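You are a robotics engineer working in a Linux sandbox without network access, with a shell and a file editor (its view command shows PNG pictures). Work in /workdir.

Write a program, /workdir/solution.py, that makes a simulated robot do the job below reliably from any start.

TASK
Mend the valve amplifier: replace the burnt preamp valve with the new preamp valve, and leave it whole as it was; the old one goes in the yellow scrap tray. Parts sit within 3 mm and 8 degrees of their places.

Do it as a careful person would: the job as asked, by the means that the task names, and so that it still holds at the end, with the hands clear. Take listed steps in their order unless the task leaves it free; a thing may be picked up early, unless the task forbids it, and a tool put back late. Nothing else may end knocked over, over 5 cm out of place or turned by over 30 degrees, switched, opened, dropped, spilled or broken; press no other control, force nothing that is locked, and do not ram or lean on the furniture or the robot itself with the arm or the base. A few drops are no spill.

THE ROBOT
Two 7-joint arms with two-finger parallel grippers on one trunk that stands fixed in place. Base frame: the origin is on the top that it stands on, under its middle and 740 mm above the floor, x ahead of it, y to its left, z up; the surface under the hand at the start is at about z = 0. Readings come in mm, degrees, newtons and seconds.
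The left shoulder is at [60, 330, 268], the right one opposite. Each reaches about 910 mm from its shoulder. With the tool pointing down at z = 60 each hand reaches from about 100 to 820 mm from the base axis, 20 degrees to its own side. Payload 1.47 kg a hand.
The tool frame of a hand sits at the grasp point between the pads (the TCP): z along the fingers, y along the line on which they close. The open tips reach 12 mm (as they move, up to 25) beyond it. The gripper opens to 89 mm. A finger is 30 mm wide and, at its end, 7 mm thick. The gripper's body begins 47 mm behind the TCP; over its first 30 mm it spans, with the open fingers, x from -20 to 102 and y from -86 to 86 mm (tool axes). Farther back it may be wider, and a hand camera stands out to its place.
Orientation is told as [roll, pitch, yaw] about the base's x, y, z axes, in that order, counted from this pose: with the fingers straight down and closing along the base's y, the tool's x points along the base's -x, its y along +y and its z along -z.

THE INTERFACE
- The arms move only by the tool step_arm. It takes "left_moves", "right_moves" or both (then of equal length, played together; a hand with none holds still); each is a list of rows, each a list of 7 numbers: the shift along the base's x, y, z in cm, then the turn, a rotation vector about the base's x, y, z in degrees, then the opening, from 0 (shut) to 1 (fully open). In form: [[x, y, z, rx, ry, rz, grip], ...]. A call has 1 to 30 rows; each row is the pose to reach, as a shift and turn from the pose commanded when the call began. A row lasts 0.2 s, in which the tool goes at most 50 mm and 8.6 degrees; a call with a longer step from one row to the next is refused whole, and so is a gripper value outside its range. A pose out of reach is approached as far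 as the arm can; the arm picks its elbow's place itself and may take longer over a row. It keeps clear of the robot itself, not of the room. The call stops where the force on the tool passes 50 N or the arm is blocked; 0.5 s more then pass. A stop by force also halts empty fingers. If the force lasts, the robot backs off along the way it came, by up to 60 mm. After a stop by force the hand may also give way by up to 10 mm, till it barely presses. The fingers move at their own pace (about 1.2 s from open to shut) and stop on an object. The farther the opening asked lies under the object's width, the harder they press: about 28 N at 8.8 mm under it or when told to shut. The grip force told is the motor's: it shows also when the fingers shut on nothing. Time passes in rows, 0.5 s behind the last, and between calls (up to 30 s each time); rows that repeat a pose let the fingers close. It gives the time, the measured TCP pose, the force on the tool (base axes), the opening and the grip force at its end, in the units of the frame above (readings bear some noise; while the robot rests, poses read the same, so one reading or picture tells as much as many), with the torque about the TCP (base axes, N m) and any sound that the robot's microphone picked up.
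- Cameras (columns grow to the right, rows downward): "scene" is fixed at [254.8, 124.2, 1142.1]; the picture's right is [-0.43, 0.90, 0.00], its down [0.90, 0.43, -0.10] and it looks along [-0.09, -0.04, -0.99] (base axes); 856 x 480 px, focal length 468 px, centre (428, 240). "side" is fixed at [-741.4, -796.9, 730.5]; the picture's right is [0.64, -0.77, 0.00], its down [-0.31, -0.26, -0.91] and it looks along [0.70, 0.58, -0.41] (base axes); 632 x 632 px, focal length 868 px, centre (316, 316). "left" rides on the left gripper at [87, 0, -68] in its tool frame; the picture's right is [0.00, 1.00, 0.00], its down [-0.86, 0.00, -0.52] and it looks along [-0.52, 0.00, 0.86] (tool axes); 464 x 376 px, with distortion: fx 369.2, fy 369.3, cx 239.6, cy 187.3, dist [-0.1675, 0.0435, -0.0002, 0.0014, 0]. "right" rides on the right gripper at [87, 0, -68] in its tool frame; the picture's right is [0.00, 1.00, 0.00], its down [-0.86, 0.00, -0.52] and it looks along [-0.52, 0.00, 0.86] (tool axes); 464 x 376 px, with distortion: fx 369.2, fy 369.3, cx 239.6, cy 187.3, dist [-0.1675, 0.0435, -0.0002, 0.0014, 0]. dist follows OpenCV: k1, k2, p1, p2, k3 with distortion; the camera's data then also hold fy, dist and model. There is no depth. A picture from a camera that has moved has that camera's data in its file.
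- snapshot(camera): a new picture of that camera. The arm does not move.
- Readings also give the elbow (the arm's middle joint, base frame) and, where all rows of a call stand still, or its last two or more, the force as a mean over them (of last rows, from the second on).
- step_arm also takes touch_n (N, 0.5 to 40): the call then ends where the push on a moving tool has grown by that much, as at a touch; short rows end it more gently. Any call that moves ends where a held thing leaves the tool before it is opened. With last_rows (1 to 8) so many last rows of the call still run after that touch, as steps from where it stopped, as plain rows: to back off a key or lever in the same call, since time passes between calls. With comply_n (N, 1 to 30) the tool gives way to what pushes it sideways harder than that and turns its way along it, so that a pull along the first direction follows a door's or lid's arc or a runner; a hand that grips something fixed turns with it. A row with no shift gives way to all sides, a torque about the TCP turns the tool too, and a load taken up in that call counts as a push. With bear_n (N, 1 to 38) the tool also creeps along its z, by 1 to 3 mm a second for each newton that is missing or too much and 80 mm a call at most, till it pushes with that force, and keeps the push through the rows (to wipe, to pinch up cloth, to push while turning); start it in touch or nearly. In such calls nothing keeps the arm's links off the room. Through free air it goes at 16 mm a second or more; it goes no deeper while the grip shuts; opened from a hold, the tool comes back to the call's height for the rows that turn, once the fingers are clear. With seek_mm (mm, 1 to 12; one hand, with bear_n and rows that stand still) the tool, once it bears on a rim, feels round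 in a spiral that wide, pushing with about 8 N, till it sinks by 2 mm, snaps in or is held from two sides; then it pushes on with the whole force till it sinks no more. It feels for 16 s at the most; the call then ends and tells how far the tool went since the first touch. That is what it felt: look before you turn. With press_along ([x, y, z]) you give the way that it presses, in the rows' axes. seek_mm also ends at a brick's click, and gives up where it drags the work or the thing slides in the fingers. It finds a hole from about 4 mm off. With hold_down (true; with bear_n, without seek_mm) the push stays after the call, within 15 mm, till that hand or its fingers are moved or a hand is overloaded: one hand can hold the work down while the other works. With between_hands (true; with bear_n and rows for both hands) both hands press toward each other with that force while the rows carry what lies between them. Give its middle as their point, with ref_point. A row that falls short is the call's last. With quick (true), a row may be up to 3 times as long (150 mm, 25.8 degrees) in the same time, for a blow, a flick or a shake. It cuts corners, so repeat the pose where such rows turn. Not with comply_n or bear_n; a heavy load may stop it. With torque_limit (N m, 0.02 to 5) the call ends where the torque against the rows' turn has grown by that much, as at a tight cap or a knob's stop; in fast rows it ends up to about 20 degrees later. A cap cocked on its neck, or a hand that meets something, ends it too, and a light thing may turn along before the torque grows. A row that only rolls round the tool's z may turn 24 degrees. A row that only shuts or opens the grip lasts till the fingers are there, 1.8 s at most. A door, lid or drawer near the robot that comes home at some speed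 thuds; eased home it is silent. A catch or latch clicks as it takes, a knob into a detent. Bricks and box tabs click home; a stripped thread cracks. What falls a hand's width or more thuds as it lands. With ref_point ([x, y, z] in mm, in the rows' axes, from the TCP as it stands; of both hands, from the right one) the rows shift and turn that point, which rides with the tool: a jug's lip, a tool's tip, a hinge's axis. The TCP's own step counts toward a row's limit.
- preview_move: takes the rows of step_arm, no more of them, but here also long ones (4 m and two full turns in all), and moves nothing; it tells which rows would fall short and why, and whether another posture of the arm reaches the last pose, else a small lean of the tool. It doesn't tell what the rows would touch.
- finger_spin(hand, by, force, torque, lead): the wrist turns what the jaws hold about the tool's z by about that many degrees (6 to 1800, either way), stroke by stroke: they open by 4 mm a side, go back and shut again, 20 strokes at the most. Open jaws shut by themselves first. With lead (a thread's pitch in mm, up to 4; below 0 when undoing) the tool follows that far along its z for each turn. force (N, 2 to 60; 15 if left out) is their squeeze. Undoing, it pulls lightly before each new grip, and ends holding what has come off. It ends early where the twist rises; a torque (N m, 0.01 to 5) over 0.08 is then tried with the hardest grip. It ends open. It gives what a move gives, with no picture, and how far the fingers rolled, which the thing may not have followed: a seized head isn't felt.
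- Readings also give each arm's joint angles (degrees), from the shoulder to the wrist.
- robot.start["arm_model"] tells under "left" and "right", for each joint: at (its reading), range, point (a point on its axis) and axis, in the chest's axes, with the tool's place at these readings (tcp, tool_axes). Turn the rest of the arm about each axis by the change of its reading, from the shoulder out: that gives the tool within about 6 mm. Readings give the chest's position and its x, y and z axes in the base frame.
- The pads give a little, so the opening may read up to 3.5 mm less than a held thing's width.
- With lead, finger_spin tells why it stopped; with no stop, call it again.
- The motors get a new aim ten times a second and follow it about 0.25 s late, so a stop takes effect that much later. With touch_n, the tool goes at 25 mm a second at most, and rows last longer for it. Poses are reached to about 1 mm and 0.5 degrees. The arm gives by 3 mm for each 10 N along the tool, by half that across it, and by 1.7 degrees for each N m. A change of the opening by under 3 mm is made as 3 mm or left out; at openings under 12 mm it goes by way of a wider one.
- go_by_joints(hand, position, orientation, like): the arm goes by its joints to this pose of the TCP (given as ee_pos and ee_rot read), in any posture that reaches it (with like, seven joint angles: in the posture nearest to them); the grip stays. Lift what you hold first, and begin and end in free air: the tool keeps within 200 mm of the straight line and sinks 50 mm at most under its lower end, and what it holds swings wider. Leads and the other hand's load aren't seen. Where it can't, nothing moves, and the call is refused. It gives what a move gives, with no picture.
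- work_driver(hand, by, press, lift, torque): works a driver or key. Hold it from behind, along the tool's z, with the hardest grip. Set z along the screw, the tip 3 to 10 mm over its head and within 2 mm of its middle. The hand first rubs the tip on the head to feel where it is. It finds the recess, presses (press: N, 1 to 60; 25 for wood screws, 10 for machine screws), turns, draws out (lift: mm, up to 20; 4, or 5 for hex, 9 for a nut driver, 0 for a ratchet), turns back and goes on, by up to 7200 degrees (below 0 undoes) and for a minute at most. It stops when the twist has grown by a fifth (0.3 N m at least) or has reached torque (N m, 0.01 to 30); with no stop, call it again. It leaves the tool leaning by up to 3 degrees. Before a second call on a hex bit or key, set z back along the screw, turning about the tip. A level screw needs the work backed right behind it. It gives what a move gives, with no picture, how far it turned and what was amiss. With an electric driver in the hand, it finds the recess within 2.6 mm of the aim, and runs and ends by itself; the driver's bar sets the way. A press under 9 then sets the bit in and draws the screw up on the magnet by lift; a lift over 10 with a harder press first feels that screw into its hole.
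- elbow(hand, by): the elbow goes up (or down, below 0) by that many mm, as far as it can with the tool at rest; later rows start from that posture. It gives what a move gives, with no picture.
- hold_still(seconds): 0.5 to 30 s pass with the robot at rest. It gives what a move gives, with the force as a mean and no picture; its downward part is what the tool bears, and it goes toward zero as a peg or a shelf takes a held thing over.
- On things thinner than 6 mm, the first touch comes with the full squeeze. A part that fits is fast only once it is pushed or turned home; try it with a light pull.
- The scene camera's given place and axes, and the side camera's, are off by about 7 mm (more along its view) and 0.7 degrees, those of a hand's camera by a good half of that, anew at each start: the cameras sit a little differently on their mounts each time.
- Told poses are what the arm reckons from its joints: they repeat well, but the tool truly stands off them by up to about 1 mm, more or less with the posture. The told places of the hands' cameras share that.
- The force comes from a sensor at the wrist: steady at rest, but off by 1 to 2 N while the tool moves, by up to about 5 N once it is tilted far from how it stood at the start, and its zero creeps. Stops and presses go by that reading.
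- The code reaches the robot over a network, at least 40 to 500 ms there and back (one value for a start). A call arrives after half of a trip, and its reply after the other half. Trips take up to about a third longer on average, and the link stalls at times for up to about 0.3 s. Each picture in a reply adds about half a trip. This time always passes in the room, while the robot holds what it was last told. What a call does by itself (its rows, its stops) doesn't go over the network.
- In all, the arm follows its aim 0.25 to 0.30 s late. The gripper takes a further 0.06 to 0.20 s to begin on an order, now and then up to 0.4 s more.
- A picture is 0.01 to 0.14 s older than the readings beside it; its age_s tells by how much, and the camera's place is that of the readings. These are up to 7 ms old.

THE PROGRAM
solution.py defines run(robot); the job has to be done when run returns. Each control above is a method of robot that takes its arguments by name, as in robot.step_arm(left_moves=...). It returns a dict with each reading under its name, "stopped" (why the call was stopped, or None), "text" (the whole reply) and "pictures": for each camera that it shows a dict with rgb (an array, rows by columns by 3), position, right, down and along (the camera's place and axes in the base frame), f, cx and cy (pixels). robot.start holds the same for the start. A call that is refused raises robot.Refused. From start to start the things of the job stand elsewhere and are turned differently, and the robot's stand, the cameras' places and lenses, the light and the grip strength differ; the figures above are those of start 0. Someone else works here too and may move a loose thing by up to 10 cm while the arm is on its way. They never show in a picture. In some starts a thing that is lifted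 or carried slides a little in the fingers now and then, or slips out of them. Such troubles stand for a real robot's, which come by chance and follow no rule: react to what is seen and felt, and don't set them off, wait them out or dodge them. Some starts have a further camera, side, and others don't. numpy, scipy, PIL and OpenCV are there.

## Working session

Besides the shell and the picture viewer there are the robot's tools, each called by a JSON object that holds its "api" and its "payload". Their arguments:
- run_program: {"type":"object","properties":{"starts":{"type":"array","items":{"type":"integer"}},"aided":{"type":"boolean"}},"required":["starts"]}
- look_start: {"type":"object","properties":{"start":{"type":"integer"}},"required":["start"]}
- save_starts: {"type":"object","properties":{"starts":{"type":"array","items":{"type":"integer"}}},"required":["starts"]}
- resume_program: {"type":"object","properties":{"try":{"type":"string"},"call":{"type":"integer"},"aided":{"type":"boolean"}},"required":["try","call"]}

Start 0 reads:
time: 0.0
left_ee_pos: [390.7, 27.8, 326.7]
left_ee_rot: [-0.1, -0.1, 0.0]
left_contact_force: [0.0, 0.0, 0.0]
left_moment: [0.0, 0.0, 0.0]
left_grip_width: 88.9
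left_finger_force: 0.1
left_joint angles: [22.2, -6.7, 18.9, 107.7, 2.2, 78.4, -139.4]
left_elbow: [68.0, 308.0, 564.9]
right_ee_pos: [286.1, -267.7, 452.5]
right_ee_rot: [0.0, 0.0, 0.0]
right_contact_force: [0.0, 0.0, 0.0]
right_moment: [0.0, 0.0, 0.0]
right_grip_width: 88.9
right_finger_force: 0.1
right_joint angles: [62.1, -45.9, -21.1, 112.1, -16.0, 111.0, -138.8]
right_elbow: [-6.0, -495.1, 506.8]
chest position: [-0.2, 0.0, 267.9]
chest axes: [[1.0, 0.0, 0.0], [0.0, 1.0, 0.0], [0.0, 0.0, 1.0]]
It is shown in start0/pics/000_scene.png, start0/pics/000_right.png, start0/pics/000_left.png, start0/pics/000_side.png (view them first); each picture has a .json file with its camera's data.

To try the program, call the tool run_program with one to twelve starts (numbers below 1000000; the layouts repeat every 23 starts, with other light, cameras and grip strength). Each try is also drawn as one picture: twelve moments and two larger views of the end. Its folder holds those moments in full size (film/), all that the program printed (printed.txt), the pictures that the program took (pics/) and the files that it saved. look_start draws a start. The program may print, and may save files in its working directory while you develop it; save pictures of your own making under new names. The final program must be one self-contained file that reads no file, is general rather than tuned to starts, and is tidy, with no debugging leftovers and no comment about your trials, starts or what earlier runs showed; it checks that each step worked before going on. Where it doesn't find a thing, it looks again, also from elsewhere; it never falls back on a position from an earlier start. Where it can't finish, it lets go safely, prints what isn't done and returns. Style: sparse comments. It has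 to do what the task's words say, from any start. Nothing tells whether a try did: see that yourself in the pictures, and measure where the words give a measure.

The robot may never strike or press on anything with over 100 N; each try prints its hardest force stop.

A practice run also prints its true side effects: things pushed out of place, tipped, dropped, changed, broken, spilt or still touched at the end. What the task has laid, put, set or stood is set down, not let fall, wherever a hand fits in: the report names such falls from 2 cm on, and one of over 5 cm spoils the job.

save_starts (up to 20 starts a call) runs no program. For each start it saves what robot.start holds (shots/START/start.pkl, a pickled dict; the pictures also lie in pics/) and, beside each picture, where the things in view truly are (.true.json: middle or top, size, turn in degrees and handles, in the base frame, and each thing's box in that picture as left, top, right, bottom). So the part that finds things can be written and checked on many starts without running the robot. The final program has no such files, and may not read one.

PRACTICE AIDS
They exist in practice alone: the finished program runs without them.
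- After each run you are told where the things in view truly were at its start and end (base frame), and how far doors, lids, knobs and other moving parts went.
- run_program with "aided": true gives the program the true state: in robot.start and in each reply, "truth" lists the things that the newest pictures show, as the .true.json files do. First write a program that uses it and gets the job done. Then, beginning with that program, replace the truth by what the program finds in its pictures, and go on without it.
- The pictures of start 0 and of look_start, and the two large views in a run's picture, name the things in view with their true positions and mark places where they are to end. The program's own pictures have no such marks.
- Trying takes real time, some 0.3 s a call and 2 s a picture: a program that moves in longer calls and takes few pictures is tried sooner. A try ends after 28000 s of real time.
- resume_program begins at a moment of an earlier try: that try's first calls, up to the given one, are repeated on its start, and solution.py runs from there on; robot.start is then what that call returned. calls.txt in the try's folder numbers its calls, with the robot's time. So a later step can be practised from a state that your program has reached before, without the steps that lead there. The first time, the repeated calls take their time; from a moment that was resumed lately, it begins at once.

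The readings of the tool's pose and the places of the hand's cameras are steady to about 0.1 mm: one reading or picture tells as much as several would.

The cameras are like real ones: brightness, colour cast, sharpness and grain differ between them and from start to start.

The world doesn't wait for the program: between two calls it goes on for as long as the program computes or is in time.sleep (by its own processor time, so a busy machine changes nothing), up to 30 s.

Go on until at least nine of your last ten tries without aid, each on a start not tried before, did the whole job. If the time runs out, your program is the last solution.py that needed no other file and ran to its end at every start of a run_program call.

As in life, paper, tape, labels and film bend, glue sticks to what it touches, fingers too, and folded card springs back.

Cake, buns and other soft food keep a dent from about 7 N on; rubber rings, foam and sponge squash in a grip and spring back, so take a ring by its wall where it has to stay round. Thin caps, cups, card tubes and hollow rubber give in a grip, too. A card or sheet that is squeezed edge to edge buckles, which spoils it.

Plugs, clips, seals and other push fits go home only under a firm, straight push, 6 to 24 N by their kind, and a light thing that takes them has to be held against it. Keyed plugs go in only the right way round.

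```bash
cd /workdir; ls -laR . | head -50; for f in start0/pics/*.json; do echo $f; cat $f; echo; done; nproc; free -g; python3 -c "import numpy, scipy, cv2, PIL; print(numpy.__version__, scipy.__version__, cv2.__version__, PIL.__version__)"
```

```text
.:
total 16
drwxr-xr-x  4 agent agent 4096 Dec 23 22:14 .
drwxr-xr-x 22 root  root  4096 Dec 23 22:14 ..
drwxr-xr-x  2 agent agent 4096 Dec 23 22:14 pics
drwxr-xr-x  3 agent agent 4096 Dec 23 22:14 start0

./pics:
total 8
drwxr-xr-x 2 agent agent 4096 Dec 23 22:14 .
drwxr-xr-x 4 agent agent 4096 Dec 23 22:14 ..

./start0:
total 12
drwxr-xr-x 3 agent agent 4096 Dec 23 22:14 .
drwxr-xr-x 4 agent agent 4096 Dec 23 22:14 ..
drwxr-xr-x 2 agent agent 4096 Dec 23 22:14 pics

./start0/pics:
total 1648
drwxr-xr-x 2 agent agent   4096 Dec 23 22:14 .
drwxr-xr-x 3 agent agent   4096 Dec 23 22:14 ..
-rw-r--r-- 1 agent agent    270 Jan  1  1970 000_left.json
-rw-r--r-- 1 agent agent 279166 Jan  1  1970 000_left.png
-rw-r--r-- 1 agent agent    273 Jan  1  1970 000_right.json
-rw-r--r-- 1 agent agent 215040 Jan  1  1970 000_right.png
-rw-r--r-- 1 agent agent    191 Jan  1  1970 000_scene.json
-rw-r--r-- 1 agent agent 602984 Jan  1  1970 000_scene.png
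-rw-r--r-- 1 agent agent    197 Jan  1  1970 000_side.json
-rw-r--r-- 1 agent agent 555520 Jan  1  1970 000_side.png
start0/pics/000_left.json
{"position": [303.6, 27.1, 394.3], "right": [-0.001, 1.0, -0.0024], "down": [0.8549, 0.0021, 0.5187], "along": [0.5187, -0.0015, -0.855], "f": 369.2, "cx": 239.6, "cy": 187.3, "fy": 369.3, "dist": [-0.1675, 0.0435, -0.0002, 0.0014, 0], "model": "radial", "age_s": 0.055}
start0/pics/000_right.json
{"position": [200.0, -267.9, 520.8], "right": [-0.0009, 1.0, -0.0002], "down": [0.8564, 0.0009, 0.5164], "along": [0.5164, 0.0003, -0.8564], "f": 369.2, "cx": 239.6, "cy": 187.3, "fy": 369.3, "dist": [-0.1675, 0.0435, -0.0002, 0.0014, 0], "model": "radial", "age_s": 0.037}
start0/pics/000_scene.json
{"position": [254.8, 124.2, 1142.1], "right": [-0.434, 0.9009, 0.0], "down": [0.8964, 0.4318, -0.0999], "along": [-0.09, -0.0434, -0.995], "f": 468.3, "cx": 428.0, "cy": 240.0, "age_s": 0.12}
start0/pics/000_side.json
{"position": [-741.4, -796.9, 730.5], "right": [0.6386, -0.7696, 0.0], "down": [-0.3118, -0.2588, -0.9142], "along": [0.7035, 0.5838, -0.4052], "f": 868.2, "cx": 316.0, "cy": 316.0, "age_s": 0.086}
2
               total        used        free      shared  buff/cache   available
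Mem:               3           0           3           0           0           3
Swap:              0           0           0
2.3.5 1.16.1 4.12.0 12.3.0
```

View /workdir/start0/pics/000_scene.png

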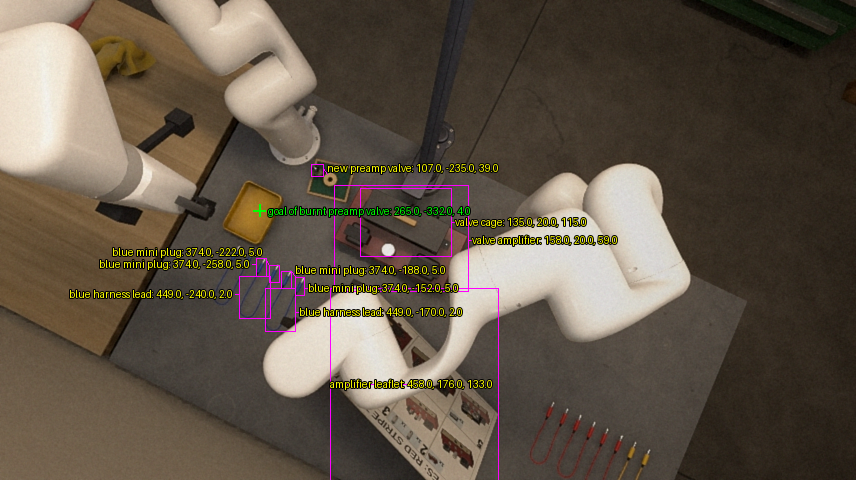

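View /workdir/start0/pics/000_right.png

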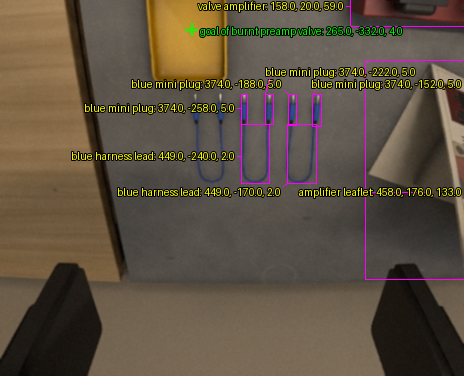

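View /workdir/start0/pics/000_left.png

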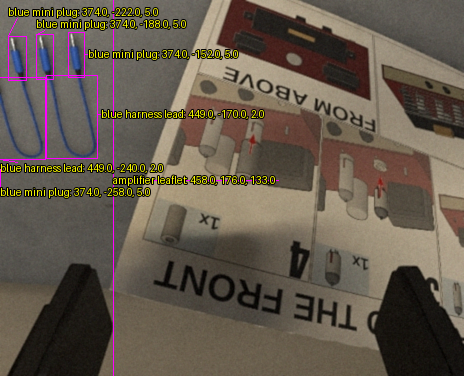

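View /workdir/start0/pics/000_side.png

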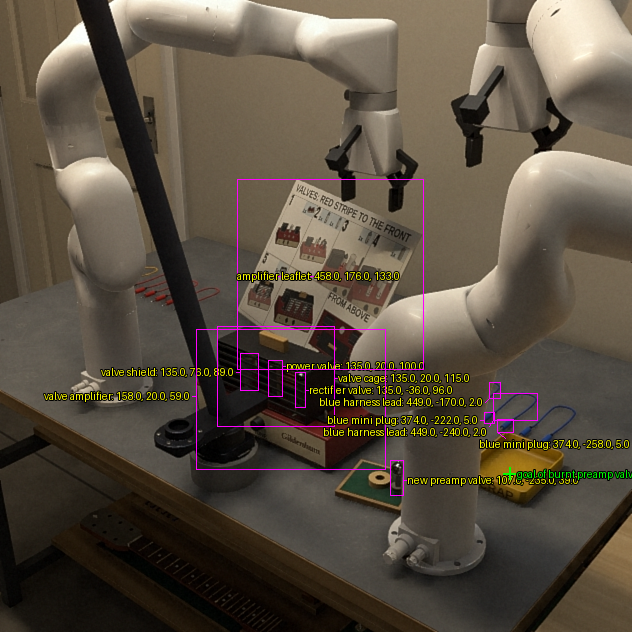

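{"api": "save_starts", "payload": {"starts": [0,1,2,3,4,5,6,7,8,9,10,11,12,13,14,15,16,17,18,19]}}

```text
shots/0: start.pkl, pics/000_scene.true.json, pics/000_right.true.json, pics/000_left.true.json, pics/000_side.true.json
shots/1: start.pkl, pics/000_scene.true.json, pics/000_right.true.json, pics/000_left.true.json, pics/000_side.true.json
shots/2: start.pkl, pics/000_scene.true.json, pics/000_right.true.json, pics/000_left.true.json, pics/000_side.true.json
shots/3: start.pkl, pics/000_scene.true.json, pics/000_right.true.json, pics/000_left.true.json, pics/000_side.true.json
shots/4: start.pkl, pics/000_scene.true.json, pics/000_right.true.json, pics/000_left.true.json, pics/000_side.true.json
shots/5: start.pkl, pics/000_scene.true.json, pics/000_right.true.json, pics/000_left.true.json, pics/000_side.true.json
shots/6: start.pkl, pics/000_scene.true.json, pics/000_right.true.json, pics/000_left.true.json, pics/000_side.true.json
shots/7: start.pkl, pics/000_scene.true.json, pics/000_right.true.json, pics/000_left.true.json, pics/000_side.true.json
shots/8: start.pkl, pics/000_scene.true.json, pics/000_right.true.json, pics/000_left.true.json, pics/000_side.true.json
shots/9: start.pkl, pics/000_scene.true.json, pics/000_right.true.json, pics/000_left.true.json, pics/000_side.true.json
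shots/10: start.pkl, pics/000_scene.true.json, pics/000_right.true.json, pics/000_left.true.json, pics/000_side.true.json
shots/11: start.pkl, pics/000_scene.true.json, pics/000_right.true.json, pics/000_left.true.json, pics/000_side.true.json
shots/12: start.pkl, pics/000_scene.true.json, pics/000_right.true.json, pics/000_left.true.json, pics/000_side.true.json
shots/13: start.pkl, pics/000_scene.true.json, pics/000_right.true.json, pics/000_left.true.json, pics/000_side.true.json
shots/14: start.pkl, pics/000_scene.true.json, pics/000_right.true.json, pics/000_left.true.json, pics/000_side.true.json
shots/15: start.pkl, pics/000_scene.true.json, pics/000_right.true.json, pics/000_left.true.json, pics/000_side.true.json
shots/16: start.pkl, pics/000_scene.true.json, pics/000_right.true.json, pics/000_left.true.json, pics/000_side.true.json
shots/17: start.pkl, pics/000_scene.true.json, pics/000_right.true.json, pics/000_left.true.json, pics/000_side.true.json
shots/18: start.pkl, pics/000_scene.true.json, pics/000_right.true.json, pics/000_left.true.json, pics/000_side.true.json
shots/19: start.pkl, pics/000_scene.true.json, pics/000_right.true.json, pics/000_left.true.json, pics/000_side.true.json
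```

```bash
cd /workdir; ls -R shots/0; cat shots/0/pics/000_side.true.json; echo; cat shots/0/pics/000_scene.true.json; python3 -c "
import pickle
d=pickle.load(open('shots/0/start.pkl','rb'))
for k,v in d.items():
    if k=='pictures':
        for c,p in v.items(): print(c,{a:(b if a!='rgb' else b.shape) for a,b in p.items()})
    else: print(k,repr(v))
"
```

```text
shots/0:
pics
start.pkl

shots/0/pics:
000_left.json
000_left.png
000_left.true.json
000_right.json
000_right.png
000_right.true.json
000_scene.json
000_scene.png
000_scene.true.json
000_side.json
000_side.png
000_side.true.json
{"time_s": 0.0, "things": [{"name": "new preamp valve", "centre": [107.0, -235.0, 39.0], "size": [21.0, 21.0, 54.0], "yaw": -140.0, "tilt": 0, "foot_top_z": [12.0, 66.0], "box": [390, 460, 403, 495]}, {"name": "power valve", "centre": [135.0, 20.0, 100.0], "size": [21.0, 21.0, 77.0], "yaw": -90.0, "tilt": 0, "foot_top_z": [62.0, 139.0], "box": [268, 360, 282, 396]}, {"name": "rectifier valve", "centre": [135.0, -36.0, 96.0], "size": [21.0, 21.0, 69.0], "yaw": -90.0, "tilt": 0, "foot_top_z": [62.0, 131.0], "box": [295, 372, 305, 407]}, {"name": "valve shield", "centre": [135.0, 76.0, 89.0], "size": [26.0, 26.0, 57.0], "yaw": -90.0, "tilt": 0, "foot_top_z": [60.0, 117.0], "box": [240, 353, 258, 390]}, {"name": "valve cage", "centre": [135.0, 20.0, 115.0], "size": [222.0, 66.0, 110.0], "yaw": -90.0, "tilt": 0, "foot_top_z": [60.0, 170.0], "box": [217, 326, 334, 426]}, {"name": "yellow scrap tray", "top": [265.0, -332.0, 4.0], "size": [90.0, 120.0], "yaw": 90.0}, {"name": "amplifier leaflet", "centre": [458.0, 176.0, 133.0], "size": [420.0, 193.0, 265.0], "yaw": -109.0, "tilt": 0, "foot_top_z": [0.0, 265.0], "box": [237, 179, 423, 369]}, {"name": "valve amplifier", "centre": [158.0,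 20.0, 59.0], "size": [280.0, 158.0, 118.0], "yaw": -90.0, "tilt": 0, "foot_top_z": [0.0, 118.0], "box": [196, 329, 385, 469]}, {"name": "blue mini plug", "centre": [374.0, -152.0, 5.0], "size": [9.0, 9.0, 46.0], "yaw": 90.0, "tilt": 90, "foot_top_z": [0.0, 9.0]}, {"name": "blue harness lead", "centre": [449.0, -170.0, 2.0], "corners": [[395.0, -152.0, 5.0], [395.0, -188.0, 5.0], [491.0, -183.0, 2.0], [492.0, -155.0, 2.0]], "top_z": 5.0, "box": [489, 382, 500, 398]}, {"name": "blue mini plug", "centre": [374.0, -188.0, 5.0], "size": [9.0, 9.0, 46.0], "yaw": 90.0, "tilt": 90, "foot_top_z": [0.0, 9.0]}, {"name": "blue mini plug", "centre": [374.0, -222.0, 5.0], "size": [9.0, 9.0, 46.0], "yaw": 90.0, "tilt": 90, "foot_top_z": [0.0, 9.0], "box": [484, 412, 494, 423]}, {"name": "blue harness lead", "centre": [449.0, -240.0, 2.0], "corners": [[395.0, -222.0, 5.0], [395.0, -258.0, 5.0], [491.0, -253.0, 2.0], [492.0, -225.0, 2.0]], "top_z": 5.0, "box": [493, 393, 537, 420]}, {"name": "blue mini plug", "centre": [374.0, -258.0, 5.0], "size": [9.0, 9.0, 46.0], "yaw": 90.0, "tilt": 90, "foot_top_z": [0.0, 9.0], "box": [497, 419, 513, 432]}]}
{"time_s": 0.0, "things": [{"name": "new preamp valve", "centre": [107.0, -235.0, 39.0], "size": [21.0, 21.0, 54.0], "yaw": -140.0, "tilt": 0, "foot_top_z": [12.0, 66.0], "box": [311, 164, 323, 176]}, {"name": "power valve", "centre": [135.0, 20.0, 100.0], "size": [21.0, 21.0, 77.0], "yaw": -90.0, "tilt": 0, "foot_top_z": [62.0, 139.0]}, {"name": "rectifier valve", "centre": [135.0, -36.0, 96.0], "size": [21.0, 21.0, 69.0], "yaw": -90.0, "tilt": 0, "foot_top_z": [62.0, 131.0]}, {"name": "valve shield", "centre": [135.0, 76.0, 89.0], "size": [26.0, 26.0, 57.0], "yaw": -90.0, "tilt": 0, "foot_top_z": [60.0, 117.0]}, {"name": "valve cage", "centre":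 [135.0, 20.0, 115.0], "size": [222.0, 66.0, 110.0], "yaw": -90.0, "tilt": 0, "foot_top_z": [60.0, 170.0], "box": [360, 188, 451, 256]}, {"name": "yellow scrap tray", "top": [265.0, -332.0, 4.0], "size": [90.0, 120.0], "yaw": 90.0}, {"name": "amplifier leaflet", "centre": [458.0, 176.0, 133.0], "size": [420.0, 193.0, 265.0], "yaw": -109.0, "tilt": 0, "foot_top_z": [0.0, 265.0], "box": [330, 288, 498, 480]}, {"name": "valve amplifier", "centre": [158.0, 20.0, 59.0], "size": [280.0, 158.0, 118.0], "yaw": -90.0, "tilt": 0, "foot_top_z": [0.0, 118.0], "box": [334, 185, 468, 291]}, {"name": "blue mini plug", "centre": [374.0, -152.0, 5.0], "size": [9.0, 9.0, 46.0], "yaw": 90.0, "tilt": 90, "foot_top_z": [0.0, 9.0], "box": [295, 277, 304, 295]}, {"name": "blue harness lead", "centre": [449.0, -170.0, 2.0], "corners": [[395.0, -152.0, 5.0], [395.0, -188.0, 5.0], [491.0, -183.0, 2.0], [492.0, -155.0, 2.0]], "top_z": 5.0, "box": [265, 288, 295, 331]}, {"name": "blue mini plug", "centre": [374.0, -188.0, 5.0], "size": [9.0, 9.0, 46.0], "yaw": 90.0, "tilt": 90, "foot_top_z": [0.0, 9.0], "box": [281, 271, 291, 288]}, {"name": "blue mini plug", "centre": [374.0, -222.0, 5.0], "size": [9.0, 9.0, 46.0], "yaw": 90.0, "tilt": 90, "foot_top_z": [0.0, 9.0], "box": [269, 265, 279, 282]}, {"name": "blue harness lead", "centre": [449.0, -240.0, 2.0], "corners": [[395.0, -222.0, 5.0], [395.0, -258.0, 5.0], [491.0, -253.0, 2.0], [492.0, -225.0, 2.0]], "top_z": 5.0, "box": [239, 276, 270, 318]}, {"name": "blue mini plug", "centre": [374.0, -258.0, 5.0], "size": [9.0, 9.0, 46.0], "yaw": 90.0, "tilt": 90, "foot_top_z": [0.0, 9.0], "box": [256, 258, 266, 276]}]}stopped None
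text 'time: 0.0\nleft_ee_pos: [390.7, 27.8, 326.7]\nleft_ee_rot: [-0.1, -0.1, 0.0]\nleft_contact_force: [0.0, 0.0, 0.0]\nleft_moment: [0.0, 0.0, 0.0]\nleft_grip_width: 88.9\nleft_finger_force: 0.1\nleft_joint angles: [22.2, -6.7, 18.9, 107.7, 2.2, 78.4, -139.4]\nleft_elbow: [68.0, 308.0, 564.9]\nright_ee_pos: [286.1, -267.7, 452.5]\nright_ee_rot: [0.0, 0.0, 0.0]\nright_contact_force: [0.0, 0.0, 0.0]\nright_moment: [0.0, 0.0, 0.0]\nright_grip_width: 88.9\nright_finger_force: 0.1\nright_joint angles: [62.1, -45.9, -21.1, 112.1, -16.0, 111.0, -138.8]\nright_elbow: [-6.0, -495.1, 506.8]\nchest position: [-0.2, 0.0, 267.9]\nchest axes: [[1.0, 0.0, 0.0], [0.0, 1.0, 0.0], [0.0, 0.0, 1.0]]'
time 0.0
left_ee_pos [390.7, 27.8, 326.7]
left_ee_rot [-0.1, -0.1, 0.0]
left_contact_force [0.0, 0.0, 0.0]
left_moment [0.0, 0.0, 0.0]
left_grip_width 88.9
left_finger_force 0.1
left_joint angles [22.2, -6.7, 18.9, 107.7, 2.2, 78.4, -139.4]
left_elbow [68.0, 308.0, 564.9]
right_ee_pos [286.1, -267.7, 452.5]
right_ee_rot [0.0, 0.0, 0.0]
right_contact_force [0.0, 0.0, 0.0]
right_moment [0.0, 0.0, 0.0]
right_grip_width 88.9
right_finger_force 0.1
right_joint angles [62.1, -45.9, -21.1, 112.1, -16.0, 111.0, -138.8]
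right_elbow [-6.0, -495.1, 506.8]
chest position [-0.2, 0.0, 267.9]
chest axes [[1.0, 0.0, 0.0], [0.0, 1.0, 0.0], [0.0, 0.0, 1.0]]
scene {'position': array([ 254.8,  124.2, 1142.1]), 'right': array([-0.434 ,  0.9009,  0.    ]), 'down': array([ 0.8964,  0.4318, -0.0999]), 'along': array([-0.09  , -0.0434, -0.995 ]), 'f': 468.3, 'cx': 428.0, 'cy': 240.0, 'age_s': 0.12, 'rgb': (480, 856, 3)}
right {'position': array([ 200. , -267.9,  520.8]), 'right': array([-9.e-04,  1.e+00, -2.e-04]), 'down': array([0.8564, 0.0009, 0.5164]), 'along': array([ 5.164e-01,  3.000e-04, -8.564e-01]), 'f': 369.2, 'cx': 239.6, 'cy': 187.3, 'fy': 369.3, 'dist': array([-0.1675,  0.0435, -0.0002,  0.0014,  0.    ]), 'model': 'radial', 'age_s': 0.037, 'rgb': (376, 464, 3)}
left {'position': array([303.6,  27.1, 394.3]), 'right': array([-0.001 ,  1.    , -0.0024]), 'down': array([0.8549, 0.0021, 0.5187]), 'along': array([ 0.5187, -0.0015, -0.855 ]), 'f': 369.2, 'cx': 239.6, 'cy': 187.3, 'fy': 369.3, 'dist': array([-0.1675,  0.0435, -0.0002,  0.0014,  0.    ]), 'model': 'radial', 'age_s': 0.055, 'rgb': (376, 464, 3)}
side {'position': array([-741.4, -796.9,  730.5]), 'right': array([ 0.6386, -0.7696,  0.    ]), 'down': array([-0.3118, -0.2588, -0.9142]), 'along': array([ 0.7035,  0.5838, -0.4052]), 'f': 868.2, 'cx': 316.0, 'cy': 316.0, 'age_s': 0.086, 'rgb': (632, 632, 3)}
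arm_model {'left': {'at': [22.17, -6.68, 18.94, 107.73, 2.23, 78.42, -139.44], 'range': [[-175.0, 175.0], [-116.0, 118.0], [-175.0, 175.0], [-3.0, 181.0], [-175.0, 175.0], [-95.0, 178.0], [-175.0, 175.0]], 'point': [[60.0, 330.0, 0.0], [60.0, 330.0, 0.0], [28.4, 342.9, 291.0], [67.7, 308.5, 296.8], [332.4, 77.9, 305.1], [332.4, 77.9, 305.1], [390.4, 28.3, 208.3]], 'axis': [[0.0, 0.0, -1.0], [0.3774, 0.9261, 0.0], [0.1077, -0.0439, -0.9932], [0.6555, 0.7542, 0.0378], [-0.7448, 0.6374, 0.1976], [0.6502, 0.7598, -0.0004], [-0.0021, 0.0024, 1.0]], 'slides': [False, False, False, False, False, False, False], 'tcp': [390.7, 27.9, 58.5], 'tool_axes': [[-1.0, 0.0, -0.0021], [0.0, 1.0, -0.0024], [0.0021, -0.0024, -1.0]]}, 'right': {'at': [62.13, -45.87, -21.09, 112.13, -16.05, 111.03, -138.77], 'range': [[-175.0, 175.0], [-116.0, 118.0], [-175.0, 175.0], [-3.0, 181.0], [-175.0, 175.0], [-95.0, 178.0], [-175.0, 175.0]], 'point': [[60.0, -330.0, 0.0], [60.0, -330.0, 0.0], [-38.3, -515.9, 204.1], [-5.7, -494.6, 239.2], [229.0, -317.6, 431.4], [229.0, -317.6, 431.4], [286.1, -267.5, 334.3]], 'axis': [[0.0, 0.0, 1.0], [-0.884, 0.4675, 0.0], [-0.3355, -0.6345, 0.6963], [-0.7077, 0.6576, 0.2582], [0.7024, 0.6152, 0.3581], [-0.6589, 0.7522, 0.0001], [-0.0007, -0.0004, -1.0]], 'slides': [False, False, False, False, False, False, False], 'tcp': [286.0, -267.6, 184.5], 'tool_axes': [[-1.0, 0.0001, 0.0007], [0.0001, 1.0, -0.0004], [-0.0007, -0.0004, -1.0]]}}
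```

{"api": "save_starts", "payload": {"starts": [20,21,22,23,24,25,26,27,28,29,30,31,32,33,34,35,36,37,38,39]}}

```text
shots/20: start.pkl, pics/000_scene.true.json, pics/000_right.true.json, pics/000_left.true.json, pics/000_side.true.json
shots/21: start.pkl, pics/000_scene.true.json, pics/000_right.true.json, pics/000_left.true.json, pics/000_side.true.json
shots/22: start.pkl, pics/000_scene.true.json, pics/000_right.true.json, pics/000_left.true.json, pics/000_side.true.json
shots/23: start.pkl, pics/000_scene.true.json, pics/000_right.true.json, pics/000_left.true.json, pics/000_side.true.json
shots/24: start.pkl, pics/000_scene.true.json, pics/000_right.true.json, pics/000_left.true.json, pics/000_side.true.json
shots/25: start.pkl, pics/000_scene.true.json, pics/000_right.true.json, pics/000_left.true.json, pics/000_side.true.json
shots/26: start.pkl, pics/000_scene.true.json, pics/000_right.true.json, pics/000_left.true.json, pics/000_side.true.json
shots/27: start.pkl, pics/000_scene.true.json, pics/000_right.true.json, pics/000_left.true.json, pics/000_side.true.json
shots/28: start.pkl, pics/000_scene.true.json, pics/000_right.true.json, pics/000_left.true.json, pics/000_side.true.json
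shots/29: start.pkl, pics/000_scene.true.json, pics/000_right.true.json, pics/000_left.true.json, pics/000_side.true.json
shots/30: start.pkl, pics/000_scene.true.json, pics/000_right.true.json, pics/000_left.true.json, pics/000_side.true.json
shots/31: start.pkl, pics/000_scene.true.json, pics/000_right.true.json, pics/000_left.true.json, pics/000_side.true.json
shots/32: start.pkl, pics/000_scene.true.json, pics/000_right.true.json, pics/000_left.true.json, pics/000_side.true.json
shots/33: start.pkl, pics/000_scene.true.json, pics/000_right.true.json, pics/000_left.true.json, pics/000_side.true.json
shots/34: start.pkl, pics/000_scene.true.json, pics/000_right.true.json, pics/000_left.true.json, pics/000_side.true.json
shots/35: start.pkl, pics/000_scene.true.json, pics/000_right.true.json, pics/000_left.true.json, pics/000_side.true.json
shots/36: start.pkl, pics/000_scene.true.json, pics/000_right.true.json, pics/000_left.true.json, pics/000_side.true.json
shots/37: start.pkl, pics/000_scene.true.json, pics/000_right.true.json, pics/000_left.true.json, pics/000_side.true.json
shots/38: start.pkl, pics/000_scene.true.json, pics/000_right.true.json, pics/000_left.true.json, pics/000_side.true.json
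shots/39: start.pkl, pics/000_scene.true.json, pics/000_right.true.json, pics/000_left.true.json, pics/000_side.true.json
```

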